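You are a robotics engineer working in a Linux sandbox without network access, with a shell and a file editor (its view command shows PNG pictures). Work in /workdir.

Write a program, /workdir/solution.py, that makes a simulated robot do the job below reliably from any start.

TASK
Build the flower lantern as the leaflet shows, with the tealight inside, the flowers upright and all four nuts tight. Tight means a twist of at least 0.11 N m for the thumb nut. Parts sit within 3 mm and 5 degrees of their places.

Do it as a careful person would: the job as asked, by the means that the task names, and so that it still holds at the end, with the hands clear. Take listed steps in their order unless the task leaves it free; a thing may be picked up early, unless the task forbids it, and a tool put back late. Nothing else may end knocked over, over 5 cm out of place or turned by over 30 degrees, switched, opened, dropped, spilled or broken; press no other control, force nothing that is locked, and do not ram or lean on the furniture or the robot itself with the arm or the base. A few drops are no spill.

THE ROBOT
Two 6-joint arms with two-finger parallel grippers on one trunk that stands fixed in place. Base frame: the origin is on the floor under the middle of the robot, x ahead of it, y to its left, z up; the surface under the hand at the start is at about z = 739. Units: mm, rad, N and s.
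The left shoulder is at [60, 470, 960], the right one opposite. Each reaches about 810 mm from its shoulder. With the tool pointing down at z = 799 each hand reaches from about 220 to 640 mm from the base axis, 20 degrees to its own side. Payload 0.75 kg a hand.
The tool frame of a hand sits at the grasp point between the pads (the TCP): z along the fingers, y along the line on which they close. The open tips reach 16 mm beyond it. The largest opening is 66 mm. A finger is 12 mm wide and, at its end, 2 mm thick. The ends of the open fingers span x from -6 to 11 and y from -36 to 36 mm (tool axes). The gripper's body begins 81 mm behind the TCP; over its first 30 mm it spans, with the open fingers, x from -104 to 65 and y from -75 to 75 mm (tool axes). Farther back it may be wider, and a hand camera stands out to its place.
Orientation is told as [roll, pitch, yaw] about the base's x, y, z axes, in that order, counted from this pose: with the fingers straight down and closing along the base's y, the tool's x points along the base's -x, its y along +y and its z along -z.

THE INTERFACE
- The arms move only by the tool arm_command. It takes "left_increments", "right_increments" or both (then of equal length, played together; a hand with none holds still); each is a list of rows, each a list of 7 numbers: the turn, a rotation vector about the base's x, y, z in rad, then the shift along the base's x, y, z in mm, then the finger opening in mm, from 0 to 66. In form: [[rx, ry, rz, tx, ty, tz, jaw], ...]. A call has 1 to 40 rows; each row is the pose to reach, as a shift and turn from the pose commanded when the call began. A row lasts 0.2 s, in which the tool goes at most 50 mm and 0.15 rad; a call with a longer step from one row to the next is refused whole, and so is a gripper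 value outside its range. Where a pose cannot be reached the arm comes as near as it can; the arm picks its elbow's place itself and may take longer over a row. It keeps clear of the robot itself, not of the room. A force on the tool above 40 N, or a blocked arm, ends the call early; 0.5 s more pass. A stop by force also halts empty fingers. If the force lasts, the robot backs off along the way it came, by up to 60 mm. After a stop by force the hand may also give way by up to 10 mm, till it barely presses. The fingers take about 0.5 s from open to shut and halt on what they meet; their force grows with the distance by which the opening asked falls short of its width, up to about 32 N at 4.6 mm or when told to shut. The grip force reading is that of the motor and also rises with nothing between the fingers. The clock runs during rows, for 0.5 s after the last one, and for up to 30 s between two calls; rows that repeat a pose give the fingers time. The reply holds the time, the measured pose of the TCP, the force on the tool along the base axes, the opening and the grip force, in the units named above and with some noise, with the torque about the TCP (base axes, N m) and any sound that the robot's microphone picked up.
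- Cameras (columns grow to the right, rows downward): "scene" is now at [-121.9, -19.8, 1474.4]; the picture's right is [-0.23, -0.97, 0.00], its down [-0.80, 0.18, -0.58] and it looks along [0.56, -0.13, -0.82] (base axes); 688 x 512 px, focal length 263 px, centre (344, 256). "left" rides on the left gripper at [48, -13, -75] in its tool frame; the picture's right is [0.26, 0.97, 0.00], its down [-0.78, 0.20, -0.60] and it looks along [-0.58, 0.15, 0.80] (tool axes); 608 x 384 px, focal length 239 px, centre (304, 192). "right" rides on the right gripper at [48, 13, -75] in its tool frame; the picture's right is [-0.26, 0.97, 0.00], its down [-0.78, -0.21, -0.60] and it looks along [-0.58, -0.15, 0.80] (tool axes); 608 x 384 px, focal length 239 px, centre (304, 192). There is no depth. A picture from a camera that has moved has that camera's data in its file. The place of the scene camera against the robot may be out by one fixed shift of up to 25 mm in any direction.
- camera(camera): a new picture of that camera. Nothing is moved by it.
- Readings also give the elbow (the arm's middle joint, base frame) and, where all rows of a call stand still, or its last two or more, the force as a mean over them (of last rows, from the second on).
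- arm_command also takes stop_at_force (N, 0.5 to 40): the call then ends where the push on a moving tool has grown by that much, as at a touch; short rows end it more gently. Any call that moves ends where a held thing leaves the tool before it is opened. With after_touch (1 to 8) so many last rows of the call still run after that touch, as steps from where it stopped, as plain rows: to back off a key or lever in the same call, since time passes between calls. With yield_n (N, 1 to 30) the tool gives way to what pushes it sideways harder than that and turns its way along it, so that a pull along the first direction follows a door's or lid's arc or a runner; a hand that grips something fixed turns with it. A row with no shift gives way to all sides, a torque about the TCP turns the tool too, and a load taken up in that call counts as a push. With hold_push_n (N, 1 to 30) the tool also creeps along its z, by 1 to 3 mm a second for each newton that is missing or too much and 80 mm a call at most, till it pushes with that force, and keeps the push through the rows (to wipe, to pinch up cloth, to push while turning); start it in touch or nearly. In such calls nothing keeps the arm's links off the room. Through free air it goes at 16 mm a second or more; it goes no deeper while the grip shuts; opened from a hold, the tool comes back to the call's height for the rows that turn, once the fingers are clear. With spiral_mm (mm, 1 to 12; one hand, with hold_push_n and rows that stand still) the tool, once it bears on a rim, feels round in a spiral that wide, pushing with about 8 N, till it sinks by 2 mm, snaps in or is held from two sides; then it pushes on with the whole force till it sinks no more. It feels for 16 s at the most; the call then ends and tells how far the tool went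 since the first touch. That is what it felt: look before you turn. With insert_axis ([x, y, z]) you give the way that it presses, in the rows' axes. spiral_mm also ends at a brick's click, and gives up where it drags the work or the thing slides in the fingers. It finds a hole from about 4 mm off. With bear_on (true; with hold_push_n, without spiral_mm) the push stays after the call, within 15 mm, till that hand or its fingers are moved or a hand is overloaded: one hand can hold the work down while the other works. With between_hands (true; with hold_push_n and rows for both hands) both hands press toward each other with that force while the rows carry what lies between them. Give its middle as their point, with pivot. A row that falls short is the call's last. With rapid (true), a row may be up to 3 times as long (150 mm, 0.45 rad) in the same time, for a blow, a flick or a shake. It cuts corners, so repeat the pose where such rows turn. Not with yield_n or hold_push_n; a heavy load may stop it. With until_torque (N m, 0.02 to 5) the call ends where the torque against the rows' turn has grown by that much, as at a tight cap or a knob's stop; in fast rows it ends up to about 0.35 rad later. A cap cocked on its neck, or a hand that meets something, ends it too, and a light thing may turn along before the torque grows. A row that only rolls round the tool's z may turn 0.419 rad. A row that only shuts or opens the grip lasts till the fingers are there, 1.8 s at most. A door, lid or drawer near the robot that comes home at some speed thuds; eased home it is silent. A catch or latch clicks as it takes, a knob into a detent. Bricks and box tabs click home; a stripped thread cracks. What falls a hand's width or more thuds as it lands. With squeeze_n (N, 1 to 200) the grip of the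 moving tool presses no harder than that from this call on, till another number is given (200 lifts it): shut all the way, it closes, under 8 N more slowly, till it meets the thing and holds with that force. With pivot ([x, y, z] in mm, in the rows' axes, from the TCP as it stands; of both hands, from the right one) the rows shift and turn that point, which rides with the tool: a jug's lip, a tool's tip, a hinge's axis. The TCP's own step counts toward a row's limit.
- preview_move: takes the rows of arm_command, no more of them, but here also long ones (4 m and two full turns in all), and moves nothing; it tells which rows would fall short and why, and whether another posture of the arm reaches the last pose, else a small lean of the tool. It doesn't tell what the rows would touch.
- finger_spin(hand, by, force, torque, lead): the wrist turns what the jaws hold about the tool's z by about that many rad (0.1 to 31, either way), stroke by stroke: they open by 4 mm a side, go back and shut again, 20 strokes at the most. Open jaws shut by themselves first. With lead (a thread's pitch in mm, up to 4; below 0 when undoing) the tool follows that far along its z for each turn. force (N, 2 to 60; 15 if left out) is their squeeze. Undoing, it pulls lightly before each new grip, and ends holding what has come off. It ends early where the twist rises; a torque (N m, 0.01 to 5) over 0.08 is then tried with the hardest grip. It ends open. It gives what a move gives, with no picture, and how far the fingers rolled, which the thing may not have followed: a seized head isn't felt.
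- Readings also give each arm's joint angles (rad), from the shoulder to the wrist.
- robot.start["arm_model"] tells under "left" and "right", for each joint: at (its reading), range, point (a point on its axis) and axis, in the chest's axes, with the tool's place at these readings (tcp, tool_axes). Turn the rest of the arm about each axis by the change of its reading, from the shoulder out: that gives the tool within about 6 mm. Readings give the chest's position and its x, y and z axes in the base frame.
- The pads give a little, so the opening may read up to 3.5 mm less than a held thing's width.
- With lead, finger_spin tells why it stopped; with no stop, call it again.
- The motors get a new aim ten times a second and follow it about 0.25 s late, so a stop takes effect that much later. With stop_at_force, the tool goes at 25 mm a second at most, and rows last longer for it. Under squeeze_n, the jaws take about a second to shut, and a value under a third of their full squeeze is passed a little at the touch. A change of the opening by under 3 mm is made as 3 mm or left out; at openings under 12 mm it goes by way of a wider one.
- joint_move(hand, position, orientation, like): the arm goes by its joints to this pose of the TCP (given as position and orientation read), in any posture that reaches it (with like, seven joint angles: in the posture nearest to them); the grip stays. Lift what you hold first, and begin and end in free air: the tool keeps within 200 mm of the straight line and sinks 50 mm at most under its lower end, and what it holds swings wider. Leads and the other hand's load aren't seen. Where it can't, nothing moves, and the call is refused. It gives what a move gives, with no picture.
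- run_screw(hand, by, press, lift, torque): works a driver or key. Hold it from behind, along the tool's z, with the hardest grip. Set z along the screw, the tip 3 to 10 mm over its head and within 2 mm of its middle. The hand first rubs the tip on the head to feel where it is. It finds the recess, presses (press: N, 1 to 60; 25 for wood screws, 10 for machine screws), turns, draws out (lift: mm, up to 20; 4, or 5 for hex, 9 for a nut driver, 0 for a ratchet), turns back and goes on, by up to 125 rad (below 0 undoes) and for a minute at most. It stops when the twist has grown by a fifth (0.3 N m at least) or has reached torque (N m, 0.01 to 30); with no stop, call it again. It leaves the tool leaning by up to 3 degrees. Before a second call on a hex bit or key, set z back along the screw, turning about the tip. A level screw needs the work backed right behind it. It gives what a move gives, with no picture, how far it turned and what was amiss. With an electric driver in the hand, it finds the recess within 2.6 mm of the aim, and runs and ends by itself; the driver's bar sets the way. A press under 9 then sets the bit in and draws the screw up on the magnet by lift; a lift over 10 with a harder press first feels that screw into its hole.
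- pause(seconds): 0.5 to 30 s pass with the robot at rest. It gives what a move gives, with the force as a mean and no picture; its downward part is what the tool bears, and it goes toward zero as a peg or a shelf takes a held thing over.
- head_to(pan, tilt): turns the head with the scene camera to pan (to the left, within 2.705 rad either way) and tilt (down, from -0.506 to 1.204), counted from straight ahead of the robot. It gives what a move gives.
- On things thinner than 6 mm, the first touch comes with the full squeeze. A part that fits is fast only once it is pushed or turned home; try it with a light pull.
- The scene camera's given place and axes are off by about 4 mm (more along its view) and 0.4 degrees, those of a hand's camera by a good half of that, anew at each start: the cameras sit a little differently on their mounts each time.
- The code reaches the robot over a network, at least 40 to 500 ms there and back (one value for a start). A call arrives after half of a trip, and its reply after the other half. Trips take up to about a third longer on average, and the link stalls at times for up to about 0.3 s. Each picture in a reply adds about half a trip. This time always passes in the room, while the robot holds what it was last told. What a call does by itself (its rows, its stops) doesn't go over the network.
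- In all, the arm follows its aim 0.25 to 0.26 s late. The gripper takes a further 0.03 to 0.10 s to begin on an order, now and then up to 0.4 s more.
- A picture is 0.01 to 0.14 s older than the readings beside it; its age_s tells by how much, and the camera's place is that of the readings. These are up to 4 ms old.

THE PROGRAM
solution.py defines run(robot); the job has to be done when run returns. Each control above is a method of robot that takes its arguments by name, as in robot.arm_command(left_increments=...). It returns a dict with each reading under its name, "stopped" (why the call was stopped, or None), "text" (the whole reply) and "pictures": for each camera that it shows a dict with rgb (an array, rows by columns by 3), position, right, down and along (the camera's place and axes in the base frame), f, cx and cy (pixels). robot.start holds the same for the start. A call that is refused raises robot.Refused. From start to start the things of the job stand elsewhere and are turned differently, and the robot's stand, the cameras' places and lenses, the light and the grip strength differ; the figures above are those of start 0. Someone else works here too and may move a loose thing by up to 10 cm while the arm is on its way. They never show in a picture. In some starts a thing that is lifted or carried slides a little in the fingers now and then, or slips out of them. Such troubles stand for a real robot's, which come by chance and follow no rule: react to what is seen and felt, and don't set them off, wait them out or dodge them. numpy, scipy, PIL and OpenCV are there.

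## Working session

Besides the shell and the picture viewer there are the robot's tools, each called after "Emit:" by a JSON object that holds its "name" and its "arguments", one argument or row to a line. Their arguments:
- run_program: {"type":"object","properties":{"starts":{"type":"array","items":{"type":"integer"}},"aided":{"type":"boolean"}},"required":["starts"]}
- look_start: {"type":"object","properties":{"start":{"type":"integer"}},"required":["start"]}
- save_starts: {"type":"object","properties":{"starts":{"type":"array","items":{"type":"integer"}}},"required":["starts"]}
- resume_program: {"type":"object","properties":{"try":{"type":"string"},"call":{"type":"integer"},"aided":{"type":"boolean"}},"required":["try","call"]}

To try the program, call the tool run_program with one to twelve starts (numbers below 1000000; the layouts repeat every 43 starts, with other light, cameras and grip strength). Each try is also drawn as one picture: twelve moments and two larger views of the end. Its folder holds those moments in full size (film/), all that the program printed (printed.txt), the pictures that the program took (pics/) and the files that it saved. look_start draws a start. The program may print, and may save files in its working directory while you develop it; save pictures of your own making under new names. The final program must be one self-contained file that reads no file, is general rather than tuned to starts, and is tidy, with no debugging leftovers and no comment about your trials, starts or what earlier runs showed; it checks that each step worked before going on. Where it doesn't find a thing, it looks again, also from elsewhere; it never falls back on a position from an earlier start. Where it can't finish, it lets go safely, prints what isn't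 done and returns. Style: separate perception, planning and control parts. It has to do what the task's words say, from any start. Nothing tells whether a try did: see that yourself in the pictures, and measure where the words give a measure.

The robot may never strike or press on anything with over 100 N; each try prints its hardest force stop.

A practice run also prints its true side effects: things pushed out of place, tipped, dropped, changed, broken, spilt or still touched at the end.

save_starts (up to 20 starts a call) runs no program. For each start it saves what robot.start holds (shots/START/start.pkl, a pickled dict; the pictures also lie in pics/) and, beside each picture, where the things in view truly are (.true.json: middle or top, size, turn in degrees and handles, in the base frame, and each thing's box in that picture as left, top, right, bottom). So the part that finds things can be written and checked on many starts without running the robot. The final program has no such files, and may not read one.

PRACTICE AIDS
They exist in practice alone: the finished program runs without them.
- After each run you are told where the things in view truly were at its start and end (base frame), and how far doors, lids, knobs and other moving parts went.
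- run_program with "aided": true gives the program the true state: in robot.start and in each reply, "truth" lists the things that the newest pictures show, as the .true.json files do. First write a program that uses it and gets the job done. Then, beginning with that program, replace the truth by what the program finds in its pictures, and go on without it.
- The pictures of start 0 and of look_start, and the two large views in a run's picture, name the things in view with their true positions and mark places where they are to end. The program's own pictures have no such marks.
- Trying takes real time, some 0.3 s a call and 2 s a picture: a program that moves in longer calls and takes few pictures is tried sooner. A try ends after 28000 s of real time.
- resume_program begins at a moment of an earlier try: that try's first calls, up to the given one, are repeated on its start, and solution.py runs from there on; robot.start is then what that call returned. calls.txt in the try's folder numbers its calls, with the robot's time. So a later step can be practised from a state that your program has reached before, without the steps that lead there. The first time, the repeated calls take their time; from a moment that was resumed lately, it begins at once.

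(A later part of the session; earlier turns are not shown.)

```bash
cd /workdir; cat dev/p7_arm.py
```

```text
# ======================================================================================
# Control: one arm
# ======================================================================================

class Arm:
    """Moves a tool to true poses, making up for the sag and the friction of the arm's joints."""

    # A joint rests at its command plus its sag, give or take its friction; both grow with the weight's lever.
    SAG = np.array([0, 16.5, 6, 45, 22, 0]) / 1000
    FRICTION = np.array([2.5, 6.2, 7.5, 2.3, 3.8, 3.7]) / 1000
    LOAD_FRICTION = np.array([0, 8.6, 1, 5, 5, 0]) / 1000

    def __init__(self, robot, side):
        self.robot, self.side = robot, side
        mount = inverse(self.read_pose(robot.start)) @ camera_pose(robot.start["pictures"][side])
        self.kinematics = Kinematics((60, 470 * SIDES[side], 960), mount)
        self.bias = np.zeros(6)    # what the commands need besides, learnt on the way
        self.balance = np.ones(3)  # the camera's white balance
        self.jaw = FULL_OPENING
        self.read(robot.start)
        self.order = self.read_pose(robot.start)  # the commanded pose

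    def read_pose(self, reply):
        return pose(reply[self.side + "_position"], tool_axes(*reply[self.side + "_orientation"]))

    def read(self, reply):
        self.joints = self.kinematics.solve(self.read_pose(reply))
        self.angles = list(reply[self.side + "_joint angles"])
        self.opening = reply[self.side + "_grip_width"]
        self.force = np.array(reply[self.side + "_ft_force"])
        self.twist = -self.read_pose(reply)[:3, 2] @ reply[self.side + "_torque"]

    @property
    def tool(self):
        return self.kinematics.true_tool(self.joints)

    @property
    def command(self):
        return self.kinematics.solve(self.order)

    def look(self):
        view = View(self.robot.camera(camera=self.side)["pictures"][self.side], self.side, self.kinematics, self.opening)
        view.balance = self.balance
        return view

    def band(self, q):
        """The middle and the half width of the commands under which the joints rest at q."""
        levers = self.kinematics.weight_arms(q + self.kinematics.errors[:6])
        return q - self.SAG * levers + self.bias, self.FRICTION + self.LOAD_FRICTION * abs(levers)

    def strain(self):
        """Where each command stands in its band: beyond -1 and 1 the joint pushes against something."""
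        middle, half = self.band(self.joints)
        return (self.command - middle) / half

    def take_charge(self):
        """Commands the arm to stay where it is, so that the commanded pose is known exactly."""
        self.order = self.kinematics.forward(self.band(self.joints)[0])
        position, orientation = self.order[:3, 3], Rotation.from_matrix(self.order[:3, :3] @ POINTING_DOWN).as_euler("xyz")
        try:
            self.read(self.robot.joint_move(hand=self.side, position=position.tolist(), orientation=orientation.tolist(), like=self.angles))
        except self.robot.Refused as refusal:
            print(f"The {self.side} arm keeps its command: {refusal}")

    def postures(self, poses):
        postures = [self.kinematics.reading_for(T) for T in poses]
        if any(q is None for q in postures):
            raise Trouble(f"a pose is out of the {self.side} arm's reach")
        return postures

    def commands(self, postures, speed):
        """Commanded joint angles, row by row, that lead the joints through the postures."""
        stations, strain = [self.command], self.strain().clip(-1, 1)
        for before, q in zip([self.joints, *postures], postures):
            strain = np.where(abs(q - before) > 4e-4, np.sign(q - before), strain)
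            middle, half = self.band(q)
            stations.append(middle + strain * half)
        fine = np.vstack([stations[0], *(np.linspace(a, b, 2 + int(abs(b - a).max() / 0.05))[1:]
                                         for a, b in zip(stations, stations[1:]))])
        tools = [self.kinematics.forward(q) for q in fine]
        steps = np.array([difference(b, a) for a, b in zip(tools, tools[1:])])
        cost = np.maximum(np.linalg.norm(steps[:, :3], axis=1) / (0.2 * speed), np.linalg.norm(steps[:, 3:], axis=1) / 0.135)
        reached = np.r_[0, np.cumsum(cost + 1e-9)]
        marks = np.linspace(0, reached[-1], int(reached[-1]) + 2)
        if len(marks) > 2:
            marks = np.insert(marks, -1, 0.25 * marks[-2] + 0.75 * marks[-1])
        return np.array([np.interp(marks[1:], reached, column) for column in fine.T]).T

    def play(self, poses, **options):
        """Commands the poses, one a row, in one call; tells why it was stopped, if it was."""
        steps = [difference(T, self.order) for T in poses]
        for before, step in zip(steps, steps[1:]):
            if before[3:] @ step[3:] < -1:  # past half a turn
                step[3:] -= 2 * np.pi * unit(step[3:])
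        rows = [[*map(float, step[3:]), *map(float, step[:3]), float(self.jaw)] for step in steps]
        reply = self.robot.arm_command(**{self.side + "_increments": rows}, **options)
        self.read(reply)
        self.order = poses[-1]
        if reply["stopped"]:
            self.take_charge()
        return reply["stopped"]

    def send(self, commands, bearing=False):
        """Plays commanded joint angles; bearing tells that the tool may press on something at their end."""
        before, passed = self.joints, np.vstack([self.command, commands])
        for first in range(0, len(commands), 38):
            stopped = self.play([self.kinematics.forward(q) for q in commands[first:first + 38]])
            if stopped:
                raise Trouble(f"the {self.side} arm was stopped: {stopped}")
        if not bearing:
            went, last, strain = self.joints - before, passed[-1] - passed[max(len(passed) - 3, 0)], self.strain()
            expected = np.where((abs(went) > 0.004) & (went * last > 0), np.sign(went), strain.clip(-1, 1))
            self.bias += 0.3 * ((strain - expected) * self.band(self.joints)[1]).clip(-0.01, 0.01)

    def relax(self):
        """Takes back what the commands lie beyond the thing that the tool bears on."""
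        middle, half = self.band(self.joints)
        self.play([self.kinematics.forward(middle + 0.5 * half * self.strain().clip(-1, 1))])

    def roll(self, angle, pace=0.4, sink=0.0, **options):
        """Turns the wrist alone, by pace a row, while the command sinks by sink."""
        shares = np.linspace(0, 1, 2 + int(abs(angle) / pace))[1:]
        return self.play([raised(self.order @ pose(axes=rot_z(share * angle)), -share * sink) for share in shares], **options)

    def set_jaw(self, opening):
        self.jaw = float(np.clip(opening, 0, FULL_OPENING))
        self.roll(0)

    def follow(self, poses, speed=200, bearing=False):
        self.send(self.commands(self.postures(poses), speed), bearing)

    def line(self, T, speed=100, bearing=False):
        self.follow(between(self.tool, T), speed, bearing)

    def miss(self, T, point):
        """By what shift of the point (given in the tool's frame) and what turn the tool misses T."""
        return difference(T @ pose(point), self.tool @ pose(point))

    def settle(self, T, point=(0, 0, 0), across=0.5, along=1.5, angle=0.012, tries=4, bearing=False):
        """Nudges the joints until the point lies within across (level) and along (in height) of its place."""
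        allowed = np.array([across, across, along, angle, angle, angle])
        for _ in range(tries):
            miss = self.miss(T, point)
            if np.hypot(*miss[:2]) < across and (abs(miss) < allowed).all():
                break
            self.nudge(miss, point, allowed, bearing)

    def nudge(self, miss, point, allowed, bearing):
        """One small step, preferring joints that need not turn back."""
        q = self.joints + self.kinematics.deviation(self.joints)
        slopes = self.kinematics.jacobian(q, apply(self.kinematics.forward(q), point)) / allowed[:, None]
        half, strain, best = self.band(self.joints)[1], self.strain().clip(-1, 1), (np.inf, None)
        for used in np.array(list(itertools.product((True, False), repeat=6))[:-1]):
            step, part = np.zeros(6), slopes[:, used]
            step[used] = np.linalg.solve(part.T @ part + np.eye(used.sum()) / 0.1 ** 2, part.T @ (miss / allowed))
            scatter = (0.2 * half.clip(max=0.006) + 0.12 * half * abs(np.sign(step) - strain)) * used * np.linalg.norm(slopes, axis=0)
            best = min(best, (((slopes @ step - miss / allowed) ** 2).sum() + scatter @ scatter, step), key=lambda pair: pair[0])
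        step = best[1]
        change = step + half * np.where(step != 0, np.sign(step) - strain, 0)
        self.send(np.linspace(self.command, self.command + change, 2 + int(abs(change).max() / 0.04))[1:], bearing)
```

```bash
cd /workdir; cat dev/p1_basics.py; cat dev/p9_task.py
```

```text
"""Builds the flower lantern of the leaflet: tealight, posts, panes, roof and thumb nuts.

Lengths are in mm, angles in rad, poses are 4 x 4 matrices in the robot's base frame.
"""
import copy
import functools
import itertools

import cv2
import numpy as np
from scipy.sparse.csgraph import dijkstra
from scipy.spatial import ConvexHull, KDTree
from scipy.spatial.transform import Rotation

# ======================================================================================
# Geometry
# ======================================================================================

UP = np.array([0.0, 0.0, 1.0])
SIDES = {"left": 1, "right": -1}


class Trouble(Exception):
    """A step did not work out."""


def rot(vector):
    return Rotation.from_rotvec(vector).as_matrix()


def rotvec(matrix):
    return Rotation.from_matrix(matrix).as_rotvec()


def rot_x(a):
    c, s = np.cos(a), np.sin(a)
    return np.array([[1, 0, 0], [0, c, -s], [0, s, c]])


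def rot_y(a):
    c, s = np.cos(a), np.sin(a)
    return np.array([[c, 0, s], [0, 1, 0], [-s, 0, c]])


def rot_z(a):
    c, s = np.cos(a), np.sin(a)
    return np.array([[c, -s, 0], [s, c, 0], [0, 0, 1]])


def pose(position=(0, 0, 0), axes=None):
    T = np.eye(4)
    T[:3, 3] = position
    if axes is not None:
        T[:3, :3] = axes
    return T


def inverse(T):
    return pose(-T[:3, :3].T @ T[:3, 3], T[:3, :3].T)


def apply(T, points):
    return np.asarray(points, float) @ T[:3, :3].T + T[:3, 3]


def shifted(T, shift):
    return pose(T[:3, 3] + shift, T[:3, :3])


def raised(T, height):
    return shifted(T, UP * height)


def difference(to, start):
    """Shift and rotation vector, along the base axes, that lead from start to to."""
    return np.r_[to[:3, 3] - start[:3, 3], rotvec(to[:3, :3] @ start[:3, :3].T)]


def moved(T, step):
    return pose(T[:3, 3] + step[:3], rot(step[3:]) @ T[:3, :3])


def between(a, b, spacing=15.0):
    """Poses on the straight way from a to b, b included."""
    step = difference(b, a)
    count = int(max(np.linalg.norm(step[:3]) / spacing, np.linalg.norm(step[3:]) / 0.1)) + 1
    return [moved(a, step * k / count) for k in range(1, count + 1)]


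def unit(v):
    return v / np.maximum(np.linalg.norm(v, axis=-1, keepdims=True), 1e-9)


def wrap(angle, period=2 * np.pi):
    return (angle + period / 2) % period - period / 2


def yaw_of(T):
    return np.arctan2(T[1, 0] - T[0, 1], T[0, 0] + T[1, 1])


def tilt_of(T):
    return np.arccos(np.clip(T[2, 2], -1, 1))


def standing(x, y, z, yaw=0.0):
    return pose((x, y, z), rot_z(yaw))


def levelled(T):
    return standing(*T[:3, 3], yaw_of(T))


def turn_between(a, b):
    """The shortest rotation that takes direction a to direction b."""
    axis = np.cross(a, b)
    return rot(unit(axis) * np.arctan2(np.linalg.norm(axis), a @ b))


POINTING_DOWN = np.diag([-1.0, 1.0, -1.0])


def tool_axes(roll, pitch, yaw):
    return rot_z(yaw) @ rot_y(pitch) @ rot_x(roll) @ POINTING_DOWN


class Kinematics:
    """One arm's linkage, and how its true posture and camera differ from the readings."""

    UPPER_ARM = np.array([59.55, 0.0, 300.0])
    FOREARM = 300.0
    HAND = 199.7
    WRIST_TO_TOOL = np.array([[0, 0, 1.0], [0, 1, 0], [-1, 0, 0]])
    # Spread of the errors: joint offsets, sag of the joints, shift and turn of the camera in its own axes.
    ERROR_SPREAD = np.array([0.02, 0.01, 0.01, 0.05, 0.04, 0.05,
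                             1e-5, 0.003, 0.003, 0.005, 0.003, 1e-5,
                             1.4, 1.4, 4.0, 0.004, 0.004, 0.004])

    def __init__(self, shoulder, mount):
        self.shoulder = np.asarray(shoulder, float)
        self.mount = mount
        self.errors = np.zeros(len(self.ERROR_SPREAD))
        self.stand = np.eye(4)  # the robot's frame in one that is truly level

    def links(self, q):
        """Elbow, wrist, the six joint axes and the tool's pose."""
        R = rot_z(q[0]) @ rot_y(q[1])
        elbow = self.shoulder + R @ self.UPPER_ARM
        fore = R @ rot_y(q[2] - np.pi / 2)
        wrist = elbow + fore[:, 0] * self.FOREARM
        hand = fore @ rot_x(q[3]) @ rot_y(q[4])
        axes = np.array([UP, R[:, 1], R[:, 1], fore[:, 0], hand[:, 1], hand[:, 0]])
        return elbow, wrist, axes, pose(wrist + hand[:, 0] * self.HAND, hand @ rot_x(q[5]) @ self.WRIST_TO_TOOL)

    def forward(self, q):
        return self.links(q)[3]

    def jacobian(self, q, point=None):
        elbow, wrist, axes, T = self.links(q)
        pivots = np.array([self.shoulder, self.shoulder, elbow, wrist, wrist, wrist])
        return np.vstack([np.cross(axes, (T[:3, 3] if point is None else point) - pivots).T, axes.T])

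    def solve(self, T):
        """Joint angles with the elbow up, or None beyond the arm's reach."""
        w = T[:3, 3] - T[:3, 2] * self.HAND - self.shoulder
        out, distance, upper = np.hypot(w[0], w[1]), np.linalg.norm(w), np.linalg.norm(self.UPPER_ARM)
        cosine = (upper ** 2 + distance ** 2 - self.FOREARM ** 2) / (2 * upper * distance)
        if abs(cosine) > 1:
            return None
        lean = np.arctan2(out, w[2]) - np.arccos(cosine)
        fore = np.arctan2(out - upper * np.sin(lean), w[2] - upper * np.cos(lean))
        waist, shoulder = np.arctan2(w[1], w[0]), lean - np.arctan2(self.UPPER_ARM[0], self.UPPER_ARM[2])
        W = (rot_z(waist) @ rot_y(fore - np.pi / 2)).T @ T[:3, :3] @ self.WRIST_TO_TOOL.T
        return np.array([waist, shoulder, fore - shoulder, np.arctan2(W[1, 0], -W[2, 0]),
                         np.arccos(np.clip(W[0, 0], -1, 1)), np.arctan2(W[0, 1], W[0, 2])])

    def weight_arms(self, q):
        """Lever of the hand's weight about each joint, in forearm lengths."""
        T = self.forward(q)
        return -self.jacobian(q, T[:3, 3] - 130 * T[:3, 2])[2] / self.FOREARM

    def deviation(self, q, errors=None):
        """True minus read joint angles."""
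        errors = self.errors if errors is None else errors
        return errors[:6] + errors[6:12] * self.weight_arms(q)

    def camera_in_tool(self, errors=None):
        return self.mount @ moved(np.eye(4), (self.errors if errors is None else errors)[12:])

    def true_tool(self, q, errors=None):
        return self.stand @ self.forward(q + self.deviation(q, errors))

    def true_camera(self, q, errors=None):
        return self.true_tool(q, errors) @ self.camera_in_tool(errors)

    def reading_for(self, T):
        """The joint readings at which the tool truly is at T, or None."""
        q = self.solve(inverse(self.stand) @ T)
        return None if q is None else q - self.deviation(q - self.errors[:6])


# ======================================================================================
# The job
# ======================================================================================

MOST_STEPS, MOST_TROUBLES, MOST_TROUBLES_IN_A_ROW, MOST_DRAGS_IN_A_ROW = 90, 12, 4, 5


class Builder:
    """Does, step by step, what the state of the bench calls for."""

    def __init__(self, robot):
        arms = {side: Arm(robot, side) for side in SIDES}
        self.bench = Bench()
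        self.planner = Planner(self.bench, {side: arm.kinematics for side, arm in arms.items()})
        self.hands = {side: Hand(arm, self.planner) for side, arm in arms.items()}
        self.surveys = self.drags = 0  # the drags since a part was last built in
        self.early_views = []  # kept until the arms are calibrated
        self.calibrated = self.started = False

    def hand(self, side):
        """The hand of that side, with the other one out of its way."""
        for hand in self.hands.values():
            if hand.side != side:
                hand.park()
        return self.hands[side]

    def calibrate(self, views):
        """Finds the cameras' colour casts, the arms' errors and the board, by which the frame is levelled."""
        for side, hand in self.hands.items():
            own = [view for view in views if view.side == side]
            hand.arm.balance = white_balance(own)
            for view in own:
                view.balance = hand.arm.balance
        calibrate(views, [view.free for view in views])
        board = find_board(views)
        self.bench.board = levelled(board)
        for hand in self.hands.values():
            hand.arm.kinematics.stand = self.bench.board @ inverse(board)
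        for view in views:
            view.locate()
        self.calibrated = True

    def look_round(self):
        """Surveys the bench with both hands, and again from elsewhere while a part is missing."""
        for hand in self.hands.values():
            hand.withdraw()
        views = []
        for _ in range(2):
            views += [view for side in SIDES for view in self.hand(side).survey(self.surveys)]
            self.surveys += 1
            if not self.calibrated:
                self.early_views += views
                self.calibrate(self.early_views)
                self.early_views = []
            take_stock(views, self.bench, [hand.part for hand in self.hands.values() if hand.part], not self.started)
            if not any(self.bench.missing(shape) for shape in SEATS):
                break

    def shift(self, sites, parts, users=None):
        """Shifts one of the parts, or else a neighbour that keeps the hands from it; tells whether it could."""
        plans = [sites.shifting(part, users) for part in parts]
        if all(plan[0] == np.inf for plan in plans):
            plans += [sites.shifting(other, keep_clear=[part]) for part in parts for other in self.planner.hindering(part)]
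        cost, part, side, grip, place = min(plans, key=lambda plan: plan[0])
        if cost == np.inf:
            return False
        log("SHIFT", part.shape.name, txt(part.pose), "->", txt(place), side, "%.0f" % np.degrees(grip.tilt), "%.1f" % cost)
        self.hand(side).take(part, grip)
        self.hands[side].put([place])
        return True

    def set_down(self, hand):
        """Stands what a hand holds on a free place, a pane in a rack."""
        part, bench = hand.part, self.bench
        if part.shape is PANE:
            places = [rack.pose for rack in bench.racks if all(np.linalg.norm(pane.middle - rack.middle) > 50 for pane in bench.loose(PANE))]
        else:
            hold = 0, hand.side, hand.held, hand.grip.width
            places = [self.planner.setting_down(part, [hold], [(hand.side, hand.grip)])[2]]
        if not places or places[0] is None:
            raise Trouble(f"no place was found for the {part.shape.name}")
        self.hand(hand.side).put(places)

    def go_on_with(self, hand):
        """Builds in, or else sets down, what a hand holds after some trouble."""
        shape, obstacles = hand.part.shape, self.planner.obstacles(hand.part)
        if shape is self.bench.due() and hand.grip in BUILDING_GRIPS[shape] and (shape is PANE or not hand.part.retried):
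            hand.part.retried = True
            for seat in self.bench.open_seats(shape):
                if self.planner.building(hand.side, shape, seat, hand.held, hand.grip.width, obstacles)[0] < np.inf:
                    return self.hand(hand.side).build(seat)
        self.set_down(hand)

    def retighten(self, nut):
        grip, obstacles = BUILDING_GRIPS[NUT][0], self.planner.obstacles(nut)
        cost, side = min((self.planner.building(side, NUT, nut.seat, grip.held, grip.width, obstacles)[0], side) for side in SIDES)
        if cost == np.inf:
            raise Trouble("a nut on its rod is out of reach")
        self.hand(side).return_to(nut)
        self.hands[side].screw_down(nut)

    def move_lantern(self, sites):
        """Clears the lantern's route of one part or, if it is clear, drags the lantern."""
        blockers = sites.blockers()
        if blockers:
            sizes = sorted({part.shape.radius for part in blockers}, reverse=True)
            if not any(self.shift(sites, [part for part in blockers if part.shape.radius == size]) for size in sizes):
                raise Trouble(f"the {blockers[0].shape.name} can't be cleared out of the lantern's way")
            return
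        if self.drags >= MOST_DRAGS_IN_A_ROW:
            raise Trouble(f"no place for the lantern lets the hands build in the {self.bench.due().name}")
        self.drags += 1
        side, grip, route = self.planner.dragging(sites.shifts[sites.next_route])
        log("DRAG", txt(self.bench.base.pose), route[-1], len(route), "of", len(sites.next_route), side, grip.point, "%.0f" % np.degrees(grip.tilt))
        self.hand(side).drag(grip, route)

    def step(self):
        bench, planner, shape = self.bench, self.planner, self.bench.due()
        for hand in self.hands.values():
            if hand.part is not None:
                return self.go_on_with(hand)
        for nut in bench.built(NUT):
            if not nut.tight:
                return self.retighten(nut)
        if shape is None:
            return
        if not bench.loose(shape):
            raise Trouble(f"no {shape.name} was found")
        self.started = True
        sites = Sites(planner)
        if sites.hopeless():
            raise Trouble(f"the {shape.name}'s seat is out of the hands' reach")
        if len(sites.next_route) > 1:
            return self.move_lantern(sites)
        options = planner.building_options(shape)
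        for seat, ways in options.items():
            plan = planner.direct(bench.loose(shape), ways)
            if plan is not None:
                part, side, grip = plan
                log("BUILD", shape.name, txt(part.pose), "seat", seat, side, "%.0f" % np.degrees(grip.tilt))
                self.hand(side).take(part, grip)
                self.drags = 0
                return self.hands[side].build(seat)
        users = [way[1:] for way in next(iter(options.values()))[:6]]
        if users and shape is not PANE and self.shift(sites, bench.loose(shape), users):
            return
        sites = Sites(planner, stay=False)
        if len(sites.next_route) == 1:
            raise Trouble(f"no way was found to build in the {shape.name}")
        self.move_lantern(sites)

    def undone(self):
        left = [f"{len(self.bench.open_seats(shape))} x {shape.name} not built in" for shape in SEATS if self.bench.open_seats(shape)]
        return left + ["a nut not tight" for nut in self.bench.built(NUT) if not nut.tight]

    def work(self, setbacks):
        """Builds until all is done or there has been too much trouble, that is, one of the setbacks."""
        troubles, in_a_row, unsure = 0, 0, True
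        for hand in self.hands.values():
            hand.arm.take_charge()
        for _ in range(MOST_STEPS):
            if not self.undone() or troubles >= MOST_TROUBLES or in_a_row >= MOST_TROUBLES_IN_A_ROW:
                break
            try:
                if unsure:
                    self.look_round()
                self.step()
                in_a_row, unsure = 0, False
            except setbacks as trouble:
                print(f"Trouble: {trouble}.")
                log_trouble()
                troubles, in_a_row, unsure = troubles + 1, in_a_row + 1, True

    def finish(self, setbacks):
        """Sets down whatever is still held and takes the hands away."""
        for hand in self.hands.values():
            try:
                hand.withdraw()
                if hand.part is not None:
                    self.set_down(hand)
                    hand.park()
            except setbacks as trouble:
                print(f"Trouble: {trouble}.")


def run(robot):
    builder, setbacks = Builder(robot), (Trouble, robot.Refused)
    builder.work(setbacks)
    builder.finish(setbacks)
    print("Not done: " + ", ".join(builder.undone()) + "." if builder.undone() else "The lantern is built.")
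```

```bash
cd /workdir; cat dev/p6_plan.py
```

```text
# ======================================================================================
# Planning: hands, grips, places and ways
# ======================================================================================

HAND_BLOCKS = (box((-25, 25), (-75, 75), (-100, -73)),     # the fingers' rail
               box((40, 65), (-33, 33), (-115, -72)),      # the camera
               box((-110, 65), (-28, 28), (-140, -93)),    # the brackets
               box((-35, 35), (-35, 35), (-240, -100)))    # the wrist
LEAST_JOINTS = np.array([-2.0, -1.6, 0.1, -2.6, 0.3, -2.9])
MOST_JOINTS = np.array([2.0, 1.215, 2.9, 2.6, 2.1, 2.9])
WRIST_REACH = 592.0
STAND_OFF = 45.0  # from where a thing is looked at before it is gripped
LIFT = 25.0
RELEASE = 10.0    # by how much the fingers open to let go
BASE_GYRATION = 50.0  # the radius at which the board's friction on the base acts


@functools.lru_cache
def hand_model(opening):
    """The planes of the hand's convex pieces, and points along their edges."""
    fingers = [finger_corners(opening, sign) for sign in (-1, 1)]
    halfway = [np.unique((corners[:, None] + corners).reshape(-1, 3) / 2, axis=0) for corners in HAND_BLOCKS]
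    return [convex(corners) for corners in (*fingers, *HAND_BLOCKS)], np.vstack(fingers + halfway)


class Grip:
    """A way to hold a shape: the tool's pose in the shape's frame, and the width between the pads."""

    def __init__(self, point, in_tool, width, tilt, yaw=0.0, gap=9.0):
        self.tool = pose(point, tool_axes(0, -tilt, yaw)) @ pose(-np.array(in_tool, float))
        self.held = inverse(self.tool)
        self.point, self.width, self.tilt = point, width, tilt
        self.opening = min(FULL_OPENING, width + 2 * gap)


def tilts(least, most):
    return np.radians([t for t in (*range(-90, -10, 10), *range(-10, 30, 5), *range(30, 91, 10)) if least <= t <= most])


GRIPS = {
    POST: [Grip(UP * (POST_HEIGHT - 15), (2, 0, 4 if abs(t) < 0.65 else 11), POST_WIDTH, t) for t in tilts(-60, 60)],
    PANE: [Grip(UP * (PANE_HEIGHT - 12), (2, 0, 2 if abs(t) < 0.3 else 7), PANE_THICKNESS, t) for t in tilts(-30, 30)],
    ROOF: [Grip(UP * 22, (1, 0, 6), 2 * KNOB_RADIUS, t, yaw) for t in tilts(0, 30) for yaw in np.arange(4) * np.pi / 8],
    NUT: [Grip(UP * NUT_HEIGHT / 2, (0, 0, 12.5), 2 * NUT_RADIUS, t, gap=7) for t in tilts(-80, 80)],
    TEALIGHT: [Grip(UP * 15, (1.5, 0, 11), 2 * TEALIGHT_RADIUS, t) for t in tilts(-90, 90)],
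}
MOST_TILT = {TEALIGHT: 0.1, POST: 0.6, PANE: 0.6, ROOF: 0.6, NUT: 0.0}
BUILDING_GRIPS = {shape: [grip for grip in grips if abs(grip.tilt) <= MOST_TILT[shape]] for shape, grips in GRIPS.items()}


def as_released(shape, held):
    """The pose, over its place on the board, in which a held part is let go: a round one that
    is held at a steep angle is left to tip onto its foot."""
    tilt = np.arctan2(-held[2, 0], -held[2, 2])
    if shape.turns or abs(tilt) < 0.6:
        return np.eye(4)
    axes = rot_y(-np.sign(tilt) * min(abs(tilt) - 0.45, 0.6))
    return pose([*(shape.middle - axes @ shape.middle)[:2], resting(shape, axes, 0)], axes)


def trailing(T, grip, step):
    """The pose of the base at T once it has been dragged by step; held by a round rod, it swings into line."""
    for _ in range(8):
        swing = np.cross(T[:3, :3] @ grip.point, step / 8)[2] / BASE_GYRATION ** 2 if grip.width == ROD_WIDTH else 0.0
        T = standing(*(T[:3, 3] + step / 8), yaw_of(T) + swing)
    return T


def backed(T, distance):
    return T @ pose((0, 0, -distance))


def wrists(tools):
    return tools[..., :3, 3] - Kinematics.HAND * tools[..., :3, 2]


def stretch_cost(distance, limit=WRIST_REACH):
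    return np.where(distance < limit, (np.maximum(distance - 545, 0) / 25) ** 2, np.inf)


def lean_cost(tools):
    lean = np.arccos(np.clip(-tools[..., 2, 2], -1, 1))
    return np.where(lean < 1.1, (lean / 0.4) ** 2, np.inf)


class Planner:
    """Chooses hands, grips, places and ways; a cost of infinity stands for impossible."""

    def __init__(self, bench, kinematics):
        self.bench, self.kinematics = bench, kinematics

    def shoulder(self, side):
        return apply(self.kinematics[side].stand, self.kinematics[side].shoulder)

    def stretch(self, side, points):
        return np.linalg.norm(points - self.shoulder(side), axis=-1)

    def obstacles(self, *without):
        return np.vstack([part.skin for part in self.bench.others(*without)])

    def clearance(self, T, opening, obstacles):
        """How far the hand at T stays from the obstacles' points, the ground and the leaflet."""
        solids, corners = hand_model(round(opening))
        corners = apply(T, corners)
        on_board = apply(inverse(self.bench.board), corners)
        behind = BOARD_SIZE[0] / 2 + 45 + 0.5 * on_board[:, 2].clip(0) - on_board[:, 0]
        least = min(behind.min(), 3 * self.bench.height_over_ground(corners).min())
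        points = obstacles[(obstacles > corners.min(0) - [20, 20, 0.5]).all(1) & (obstacles < corners.max(0) + 20).all(1)]
        if len(points):
            points = apply(inverse(T), points)
            least = min(least, *(outside_by(planes, points).min() for planes in solids))
        return least

    def posture_cost(self, side, T):
        q = self.kinematics[side].reading_for(T)
        if q is None or (q < LEAST_JOINTS).any() or (q > MOST_JOINTS).any():
            return np.inf
        return 0.15 * q[5] ** 2 + 0.3 * q[3] ** 2 + (max(q[1] - 1.12, 0) / 0.02) ** 2

    def rough_costs(self, side, tools, shifts, back):
        """The cost of reaching the tool poses, also shifted by each of the shifts and backed by back."""
        points = [wrists(tools), wrists(backed(tools, back)), *(wrists(tools) + shift for shift in shifts)]
        return stretch_cost(self.stretch(side, np.array(points)).max(0)) + lean_cost(tools)

    def best_tool(self, side, tools, shifts, opening, obstacles, back=0.0):
        """The cost of the cheapest of the tool poses, and that pose."""
        costs, best = self.rough_costs(side, tools, shifts, back), (np.inf, None)
        for k in np.argsort(costs):
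            if costs[k] >= best[0]:
                break
            cost = costs[k] + max(self.posture_cost(side, T) for T in (tools[k], shifted(tools[k], shifts[-1])))
            if cost < best[0]:
                room = min(self.clearance(backed(tools[k], d), opening, obstacles) for d in {0, back / 2, back})
                cost += (6 / room) ** 2 if room > 1.5 else np.inf
                if cost < best[0]:
                    best = cost, tools[k]
        return best

    def taking(self, side, part, grip, obstacles):
        """The cost of taking a part with a grip, and the tool's pose for it."""
        tools = part.pose @ symmetries(part.shape) @ grip.tool
        return self.best_tool(side, tools, [LIFT * UP], grip.opening, obstacles, STAND_OFF)

    def putting(self, side, shape, places, held, width, obstacles, lift=LIFT):
        """The cost of putting a shape, at held in the tool's frame, on the best of the places."""
        tools = np.vstack([place @ symmetries(shape, True) @ as_released(shape, held) @ inverse(held) for place in places])
        return self.best_tool(side, tools, [lift * UP], width + RELEASE, obstacles)

    def building(self, side, shape, seat, held, width, obstacles):
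        """The cost of filling a seat, and the tool's pose there."""
        return self.putting(side, shape, [self.bench.seat_pose(shape, seat)], held, width, obstacles, ENTRY[shape] + 12)

    def building_options(self, shape):
        """For each open seat, the hardest first, the (cost, side, grip) with which it can be filled."""
        obstacles, options = self.obstacles(), {}
        for seat in self.bench.open_seats(shape):
            ways = [(self.building(side, shape, seat, grip.held, grip.width, obstacles)[0], side, grip)
                    for side in SIDES for grip in BUILDING_GRIPS[shape]]
            options[seat] = sorted((way for way in ways if way[0] < np.inf), key=lambda way: way[0])
        return dict(sorted(options.items(), key=lambda item: -item[1][0][0] if item[1] else 0))

    def direct(self, parts, ways):
        """The cheapest (part, side, grip) that takes one of the parts in one of the ways, or None."""
        best = np.inf, None
        for part in parts:
            obstacles = self.obstacles(part)
            for cost, side, grip in ways:
                if cost < best[0]:
                    cost += self.taking(side, part, grip, obstacles)[0]
                    if cost < best[0]:
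                        best = cost, (part, side, grip)
        return best[1]

    def spots(self, shape, points, avoided=()):
        """Places for a shape that are clear of the points, and the cost of their crowding, which is high among
        the avoided points. The roof lies square to the board; round things may also stand just beside it."""
        bench = self.bench
        places = box(np.arange(-135, 136, 15), np.arange(-300, 301, 15), (0,))
        if not shape.turns:
            beside = BOARD_SIZE[1] / 2 + shape.radius + 30
            places = np.vstack([places, box(np.arange(-120, 61, 15), (-beside, beside), (-BOARD_SIZE[2],))])
        size, norm = (ROOF_SIDE / 2, np.inf) if shape is ROOF else (shape.radius, 2)
        room, tall_room, later_room = (KDTree(apply(inverse(bench.board), p)[:, :2]).query(places[:, :2], p=norm)[0] - size
                                       for p in (points, points[points[:, 2] > bench.level + 60], np.reshape(avoided, (-1, 3))))
        off_board, places = places[:, 2] < 0, apply(bench.board, places)
        free = (room > 12) & (off_board | (bench.beyond_edge(places) < -min(size + 4.5, 30)))
        costs = (20 / room.clip(1)) ** 2 + (70 / (tall_room + size).clip(1)) ** 2 + 10 * (later_room < 12) + 2 * off_board
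        return places[free], costs[free]

    def reach_costs(self, side, places, shape, held, limit):
        """Roughly the cost of having a part at the places, with the hand leaning the best way."""
        tool = as_released(shape, held) @ inverse(held)
        wrist, away = wrists(tool), places - self.shoulder(side)
        distance = np.hypot(np.hypot(away[:, 0], away[:, 1]) - np.hypot(*wrist[:2]), away[:, 2] + wrist[2] + LIFT)
        return stretch_cost(distance, limit) + lean_cost(tool)

    def setting_down(self, part, holds, users, reserved=np.zeros((0, 3)), avoided=()):
        """The cheapest (cost, index of the hold, place) to set a part down from one of the holds
        (cost, side, held, width), if possible where one of the users (side, grip) can take it."""
        shape, obstacles, best = part.shape, self.obstacles(part), (np.inf, None, None)
        places, crowding = self.spots(shape, np.vstack([obstacles, reserved]), avoided)
        later = np.min([self.reach_costs(side, places, shape, grip.held, np.inf) for side, grip in users], 0)
        costs = np.array([cost + self.reach_costs(side, places, shape, held, WRIST_REACH) for cost, side, held, _ in holds])
        yaws = yaw_of(self.bench.board) + np.arange(4 if shape is POST else 1) * np.pi / 8
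        for k in np.argsort(costs.min(0) + crowding + later)[:80]:
            if costs[:, k].min() + crowding[k] + later[k] >= best[0] - 2:
                break
            for index, yaw in itertools.product(np.argsort(costs[:, k])[:4], yaws):
                cost, side, held, width = holds[index]
                there = Part(shape, standing(*places[k], yaw))
                cost += crowding[k] + self.putting(side, shape, [there.pose], held, width, obstacles)[0]
                if cost < best[0]:
                    cost += min(later[k] + 15, *(self.taking(user, there, grip, obstacles)[0] for user, grip in users))
                    best = min(best, (cost, index, there.pose), key=lambda plan: plan[0])
        return best

    def takes(self, part, *without):
        """The (cost, side, grip) with which a part can be taken, were some others not there."""
        obstacles = self.obstacles(part, *without)
        takes = ((self.taking(side, part, grip, obstacles)[0], side, grip) for side in SIDES for grip in GRIPS[part.shape])
        return (take for take in takes if take[0] < np.inf)

    def shifting(self, part, users, reserved, avoided):
        """The cheapest (cost, part, side, grip, place) to take a part and set it down, see setting_down."""
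        takes = list(self.takes(part))
        holds = [(cost, side, grip.held, grip.width) for cost, side, grip in takes]
        cost, index, place = self.setting_down(part, holds, users, reserved, avoided) if takes else (np.inf, None, None)
        return (cost, part, *takes[index][1:], place) if cost < np.inf else (np.inf, part, None, None, None)

    def hindering(self, part):
        """The fewest loose neighbours that keep the hands from a part."""
        near = [other for other in self.bench.loose() if other.shape not in (BASE, PANE) and other is not part
                and np.linalg.norm(other.middle - part.middle) < 160]
        groups = (group for count in range(3) for group in itertools.combinations(near, count))
        return next((group for group in groups if any(self.takes(part, *group))), ())

    def handles(self):
        """The grips by which the lantern can be dragged, in lists of one width."""
        bench, leans = self.bench, np.radians(np.arange(-40, 41, 10))
        if bench.built(ROOF):
            return [[Grip(UP * (POST_TOP + 22), (1, 0, 6), 2 * KNOB_RADIUS, t, k * np.pi / 8) for t in tilts(0, 30) for k in range(16)]]
        handles = []
        for seat, place in enumerate(ROD_PLACES):
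            kinds = [(65, 4, ROD_WIDTH, 16) if seat in bench.open_seats(POST) else (85, 4, POST_WIDTH, 4)]
            for height, depth, width, turns in kinds + [(ROD_TOP - 5, 12, ROD_WIDTH, 16)] * bool(bench.built(PANE)):
                handles.append([Grip(place + UP * height, (2, 0, depth), width, t, 2 * np.pi * k / turns) for t in leans for k in range(turns)])
        return handles

    def dragging(self, route):
        """The (side, grip, route) to drag the lantern along the route, or along as much of it as can be."""
        base, lantern = self.bench.base.pose, self.bench.lantern()
        own, passed = self.obstacles(*self.bench.others(*lantern)), self.obstacles(*lantern)[::5]
        own, passed = (points[points[:, 2] > self.bench.level + 35] for points in (own, passed))
        while len(route) > 1:
            options = []
            for grips in self.handles():
                poses = list(itertools.accumulate(np.diff(route, axis=0), lambda T, step: trailing(T, grips[0], step), initial=base))
                shifts = np.array([apply(T, grips[0].point) for T in poses]) - apply(base, grips[0].point)
                swing = np.ptp(np.unwrap([yaw_of(T) for T in poses]))
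                leading = unit(base[:2, :3] @ grips[0].point) @ unit(route[-1, :2])
                obstacles = np.vstack([own, *(np.vstack([passed, apply(T @ inverse(base), own[::5])]) - shift for T, shift in zip(poses, shifts))])
                tools = base @ np.array([grip.tool for grip in grips])
                for side in SIDES if swing < 1.9 else ():
                    cost, tool = self.best_tool(side, tools, shifts + LIFT * UP, grips[0].opening, obstacles, STAND_OFF)
                    if tool is not None:
                        options.append((cost - leading + 2 * swing ** 2, side, grips[abs(tools - tool).sum((1, 2)).argmin()]))
            if options:
                return (*min(options, key=lambda option: option[0])[1:], route)
            route = route[:len(route) * 3 // 4]
        raise Trouble("the lantern can't be dragged")

    def aloft(self, side, T, load):
        """T raised till the hand and load, points in its frame, are over all on the bench, and
        drawn toward the shoulder as far as that needs."""
        lowest = apply(T, np.vstack([hand_model(round(FULL_OPENING))[1], load]))[:, 2].min()
        T = raised(T, max(0, self.bench.ceiling() - lowest))
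        inward = unit((self.shoulder(side) - wrists(T)) * [1, 1, 0])
        while self.stretch(side, wrists(T)) > WRIST_REACH + 4:
            T = shifted(T, 2 * inward)
        return T

    def way(self, side, start, goal, load):
        """Tool poses that lead from start to goal: up, across and down, unless it is near."""
        step = difference(goal, start)
        if np.hypot(*step[:2]) < 12 and np.linalg.norm(step[3:]) < 0.12:
            return between(start, goal)
        kinematics = self.kinematics[side]
        up, over = (self.aloft(side, T, load) for T in (start, goal))
        a, b = (kinematics.reading_for(T) for T in (up, over))
        across = [self.aloft(side, kinematics.true_tool(q), load) for q in np.linspace(a, b, 2 + int(abs(b - a).max() / 0.15))]
        return between(start, up) + across[1:] + between(over, goal)


# ======================================================================================
# Planning: where the lantern stands
# ======================================================================================

class Sites:
    """The arms reach over the lantern only on some of the board. This plans, on a grid of shifts
    from its present place, where it stands for each of the leaflet's steps that are left."""

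    GRID = 20.0
    SHIFT_COST = 3.0        # of moving the lantern or another part
    OUT_OF_REACH = 70.0     # the cost of a seat that has to be filled with the lantern elsewhere
    PASSING, STANDING = 16.0, 45.0  # the room that it needs from loose parts

    def __init__(self, planner, stay=True):
        self.planner, self.bench = planner, planner.bench
        self.base = self.bench.base.pose
        shifts = box(np.arange(-300, 301, self.GRID), np.arange(-600, 601, self.GRID), (0,))
        self.shifts = shifts[np.argsort(np.linalg.norm(shifts, axis=1))]
        room = np.minimum(-self.bench.beyond_edge(self.base[:3, 3] + self.shifts) - 62,
                          np.min([self.gaps(part.skin[::9], True) for part in self.bench.racks + self.bench.loose(PANE)], 0) - 20)
        allowed = room >= min(0, room[0] - 2)
        self.shifts, self.cramped = self.shifts[allowed], -0.2 * room[allowed].clip(max=0)
        self.cramped += 100 * (not stay) * (np.linalg.norm(self.shifts, axis=1) < 50)
        self.margin = 7.0 * self.shifts.any(1)  # a move doesn't end exactly where it should
        self.gap_to = {part: self.gaps(part.skin[::5], part.shape is POST) for part in self.bench.loose() if part.shape not in (BASE, PANE)}
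        self.clearing = {part: self.SHIFT_COST * (50 if not any(planner.takes(part)) else 2 if part.shape.turns else 1) for part in self.gap_to}
        self.costs = {shape: self.step_costs(shape) for shape in steps_from(self.bench.due())}
        self.routes = self.plan()
        self.next_route = self.routes[self.bench.due()]

    def gaps(self, points, swinging=False):
        """How far the nearest of the points lies outside the base's outline, at each shift."""
        tree, shifts = KDTree(apply(inverse(self.base), points)[:, :2]), (self.shifts @ self.base[:3, :3])[:, :2]
        gaps = tree.query(shifts, p=np.inf)[0] - BASE_SIDE / 2
        return np.minimum(gaps, tree.query(shifts)[0] - BASE.radius + 10) if swinging else gaps

    def filling_costs(self, side, shape, seat, grip, lantern):
        """The cost of filling a seat, at each shift."""
        tools = self.bench.seat_pose(shape, seat) @ symmetries(shape, True) @ grip.tool
        distance = self.planner.stretch(side, wrists(tools) + UP * (ENTRY[shape] + 12) + self.shifts[:, None])
        costs = np.where(distance + self.margin[:, None] < WRIST_REACH, (np.maximum(distance - 565, 0) / 18) ** 2, np.inf) + 0.1 * lean_cost(tools)
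        clear = [np.isfinite(costs[:, k]).any() and self.planner.clearance(T, grip.width + RELEASE, lantern) > 3 for k, T in enumerate(tools)]
        return costs[:, clear].min(1, initial=np.inf)

    def fetching_costs(self, side, part, grip):
        """The cost of taking a part from beside the lantern, at each shift."""
        tools = part.pose @ symmetries(part.shape, tilt_of(part.pose) < 1) @ grip.tool
        costs = np.full(len(self.shifts), np.inf)
        for T, cost in zip(tools, self.planner.rough_costs(side, tools, [LIFT * UP], STAND_OFF)):
            if cost < np.inf:
                points = apply(T, hand_model(round(grip.opening))[1])
                costs = np.minimum(costs, np.where(self.gaps(points[points[:, 2] < self.bench.level + ROD_TOP + 4]) > self.margin - 7, 0.1 * cost, np.inf))
        return costs

    def relay_costs(self, side, part):
        """The cost of shifting a part to where a hand can take it to build it in, at each shift."""
        planner, shape = self.planner, part.shape
        staying = [other for other in self.gap_to if other is not part and other.shape in steps_from(shape)] + self.bench.racks
        places, costs = planner.spots(shape, np.vstack([other.skin[::5] for other in staying] or [np.zeros((0, 3))]))
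        takes = [planner.reach_costs(taker, places, shape, grip.held, WRIST_REACH - 8) for taker in SIDES for grip in GRIPS[shape][::2]
                 if planner.rough_costs(taker, part.pose @ symmetries(shape) @ grip.tool, [LIFT * UP], STAND_OFF).min() < np.inf]
        costs = costs + np.min(takes or [np.full(len(places), np.inf)], 0)
        costs += np.min([planner.reach_costs(side, places, shape, grip.held, WRIST_REACH - 8) for grip in BUILDING_GRIPS[shape]], 0)
        away = (places - self.base[:3, 3] - self.shifts[:, None]) @ self.base[:3, :2]
        clear = abs(away).max(2) - BASE_SIDE / 2 > max(65, shape.radius + 15) + self.margin[:, None]
        return self.SHIFT_COST + np.where(clear, 0.3 * costs, np.inf).min(1, initial=40)

    def step_costs(self, shape):
        """The cost of building in what is left of a shape, at each shift."""
        bench = self.bench
        earlier = [other for other in SEATS if other not in steps_from(shape)]
        lantern = np.vstack([bench.base.skin, *(apply(self.base @ seat, other.skin) for other in earlier for seat in SEATS[other])])
        seats, parts = bench.open_seats(shape), bench.loose(shape)
        table = np.full((len(seats), len(seats), len(self.shifts)), np.inf)
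        for side in SIDES:
            relays = [np.inf if shape is PANE else self.relay_costs(side, part) for part in parts]
            for grip in BUILDING_GRIPS[shape]:
                filling = np.array([self.filling_costs(side, shape, seat, grip, lantern) for seat in seats])
                fetching = np.zeros_like(filling)
                for row, part, relay in zip(fetching, parts, relays):
                    row += np.minimum(relay, self.fetching_costs(side, part, grip))
                table = np.minimum(table, fetching[:, None] + filling)
        orders = itertools.permutations(range(len(seats)))
        return np.min([table[range(len(seats)), order].clip(max=self.OUT_OF_REACH).sum(0) for order in orders], 0)

    def hems_in(self, part):
        """At each shift, whether a part has to be cleared away before the lantern is moved there."""
        return self.gap_to[part] < (self.PASSING if part.shape is ROOF else self.STANDING)

    def move_costs(self, shape):
        """The cost of moving the lantern from each shift to each before a step, and the shift passed last on the way."""
        lengths = np.linalg.norm(self.shifts[:, None] - self.shifts, axis=2)
        late = PANE not in steps_from(shape) or self.bench.built(PANE)
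        steps, arriving = lengths / 300, np.full(len(lengths), self.SHIFT_COST * (4 if late else 1))
        for part, gap in self.gap_to.items():
            if part.shape in steps_from(shape):
                hit = gap < min(self.PASSING, gap[0] - 1)
                steps += self.clearing[part] * np.outer(~hit, hit)
                arriving += self.clearing[part] * (self.hems_in(part) & ~hit)
        costs, before = dijkstra(np.where(lengths < 1.5 * self.GRID, steps, 0), return_predecessors=True)
        return (costs + arriving) * (lengths > 0), before

    def plan(self):
        """For each shape that is left, the indices of the shifts along which the lantern moves before it is built in."""
        value, choices = 0, []
        for shape in reversed(steps_from(self.bench.due())):
            costs, before = self.move_costs(shape)
            costs += value + self.costs[shape] + self.cramped
            value = costs.min(1)
            choices.insert(0, (shape, costs.argmin(1), before))
        here, routes = 0, {}
        for shape, goals, before in choices:
            route = [goals[here]]
            while route[0] != here:
                route.insert(0, before[here, route[0]])
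            here, routes[shape] = route[-1], route
        log("sites %.1f" % value[0], [tuple((self.base[:2, 3] + self.shifts[r[-1]][:2]).round().astype(int).tolist()) for r in routes.values()])
        return routes

    def hopeless(self):
        shape = self.bench.due()
        return self.costs[shape].min() >= self.OUT_OF_REACH * len(self.bench.open_seats(shape))

    def blockers(self):
        """The loose parts that are in the way of the next move."""
        route = self.next_route
        return [part for part, gap in self.gap_to.items()
                if gap[route[1:]].min() < min(self.PASSING, gap[0] - 1) or self.hems_in(part)[route[-1]]]

    def users(self, shape):
        """The (side, grip) that are likely to build in a shape."""
        place = self.base[:3, 3] + self.shifts[self.routes[shape][-1]]
        distances = {side: self.planner.stretch(side, place) for side in SIDES}
        return [(side, grip) for side in SIDES if distances[side] < min(distances.values()) + 40 for grip in BUILDING_GRIPS[shape][::2]]

    def swept(self, route, shape):
        """Points that mark the room which the lantern needs from a shape, along a route and at its end."""
        outline = box(*[np.linspace(-BASE_SIDE / 2, BASE_SIDE / 2, 13)] * 2, (0,))
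        return np.vstack([*(apply(self.base, 1.15 * outline) + self.shifts[k] for k in route),
                          apply(self.base, (1.65 if len(route) > 1 and shape is not ROOF else 1) * outline) + self.shifts[route[-1]],
                          apply(self.base, outline) + self.shifts[route[-1]] + UP * ROD_TOP])

    def shifting(self, part, users=None, keep_clear=()):
        """Planner.shifting to a place that the lantern doesn't need, nor the hands to get at some other parts."""
        routes = [route for shape, route in self.routes.items() if part.shape in steps_from(shape)]
        reserved, avoided = ([self.swept(route, part.shape) for route in chosen] for chosen in (routes[:1], routes))
        reserved += [other.middle + radius * ring_directions(24) for other in keep_clear for radius in range(20, 141, 20)]
        return self.planner.shifting(part, users or self.users(part.shape), np.vstack(reserved), np.vstack(avoided))
```

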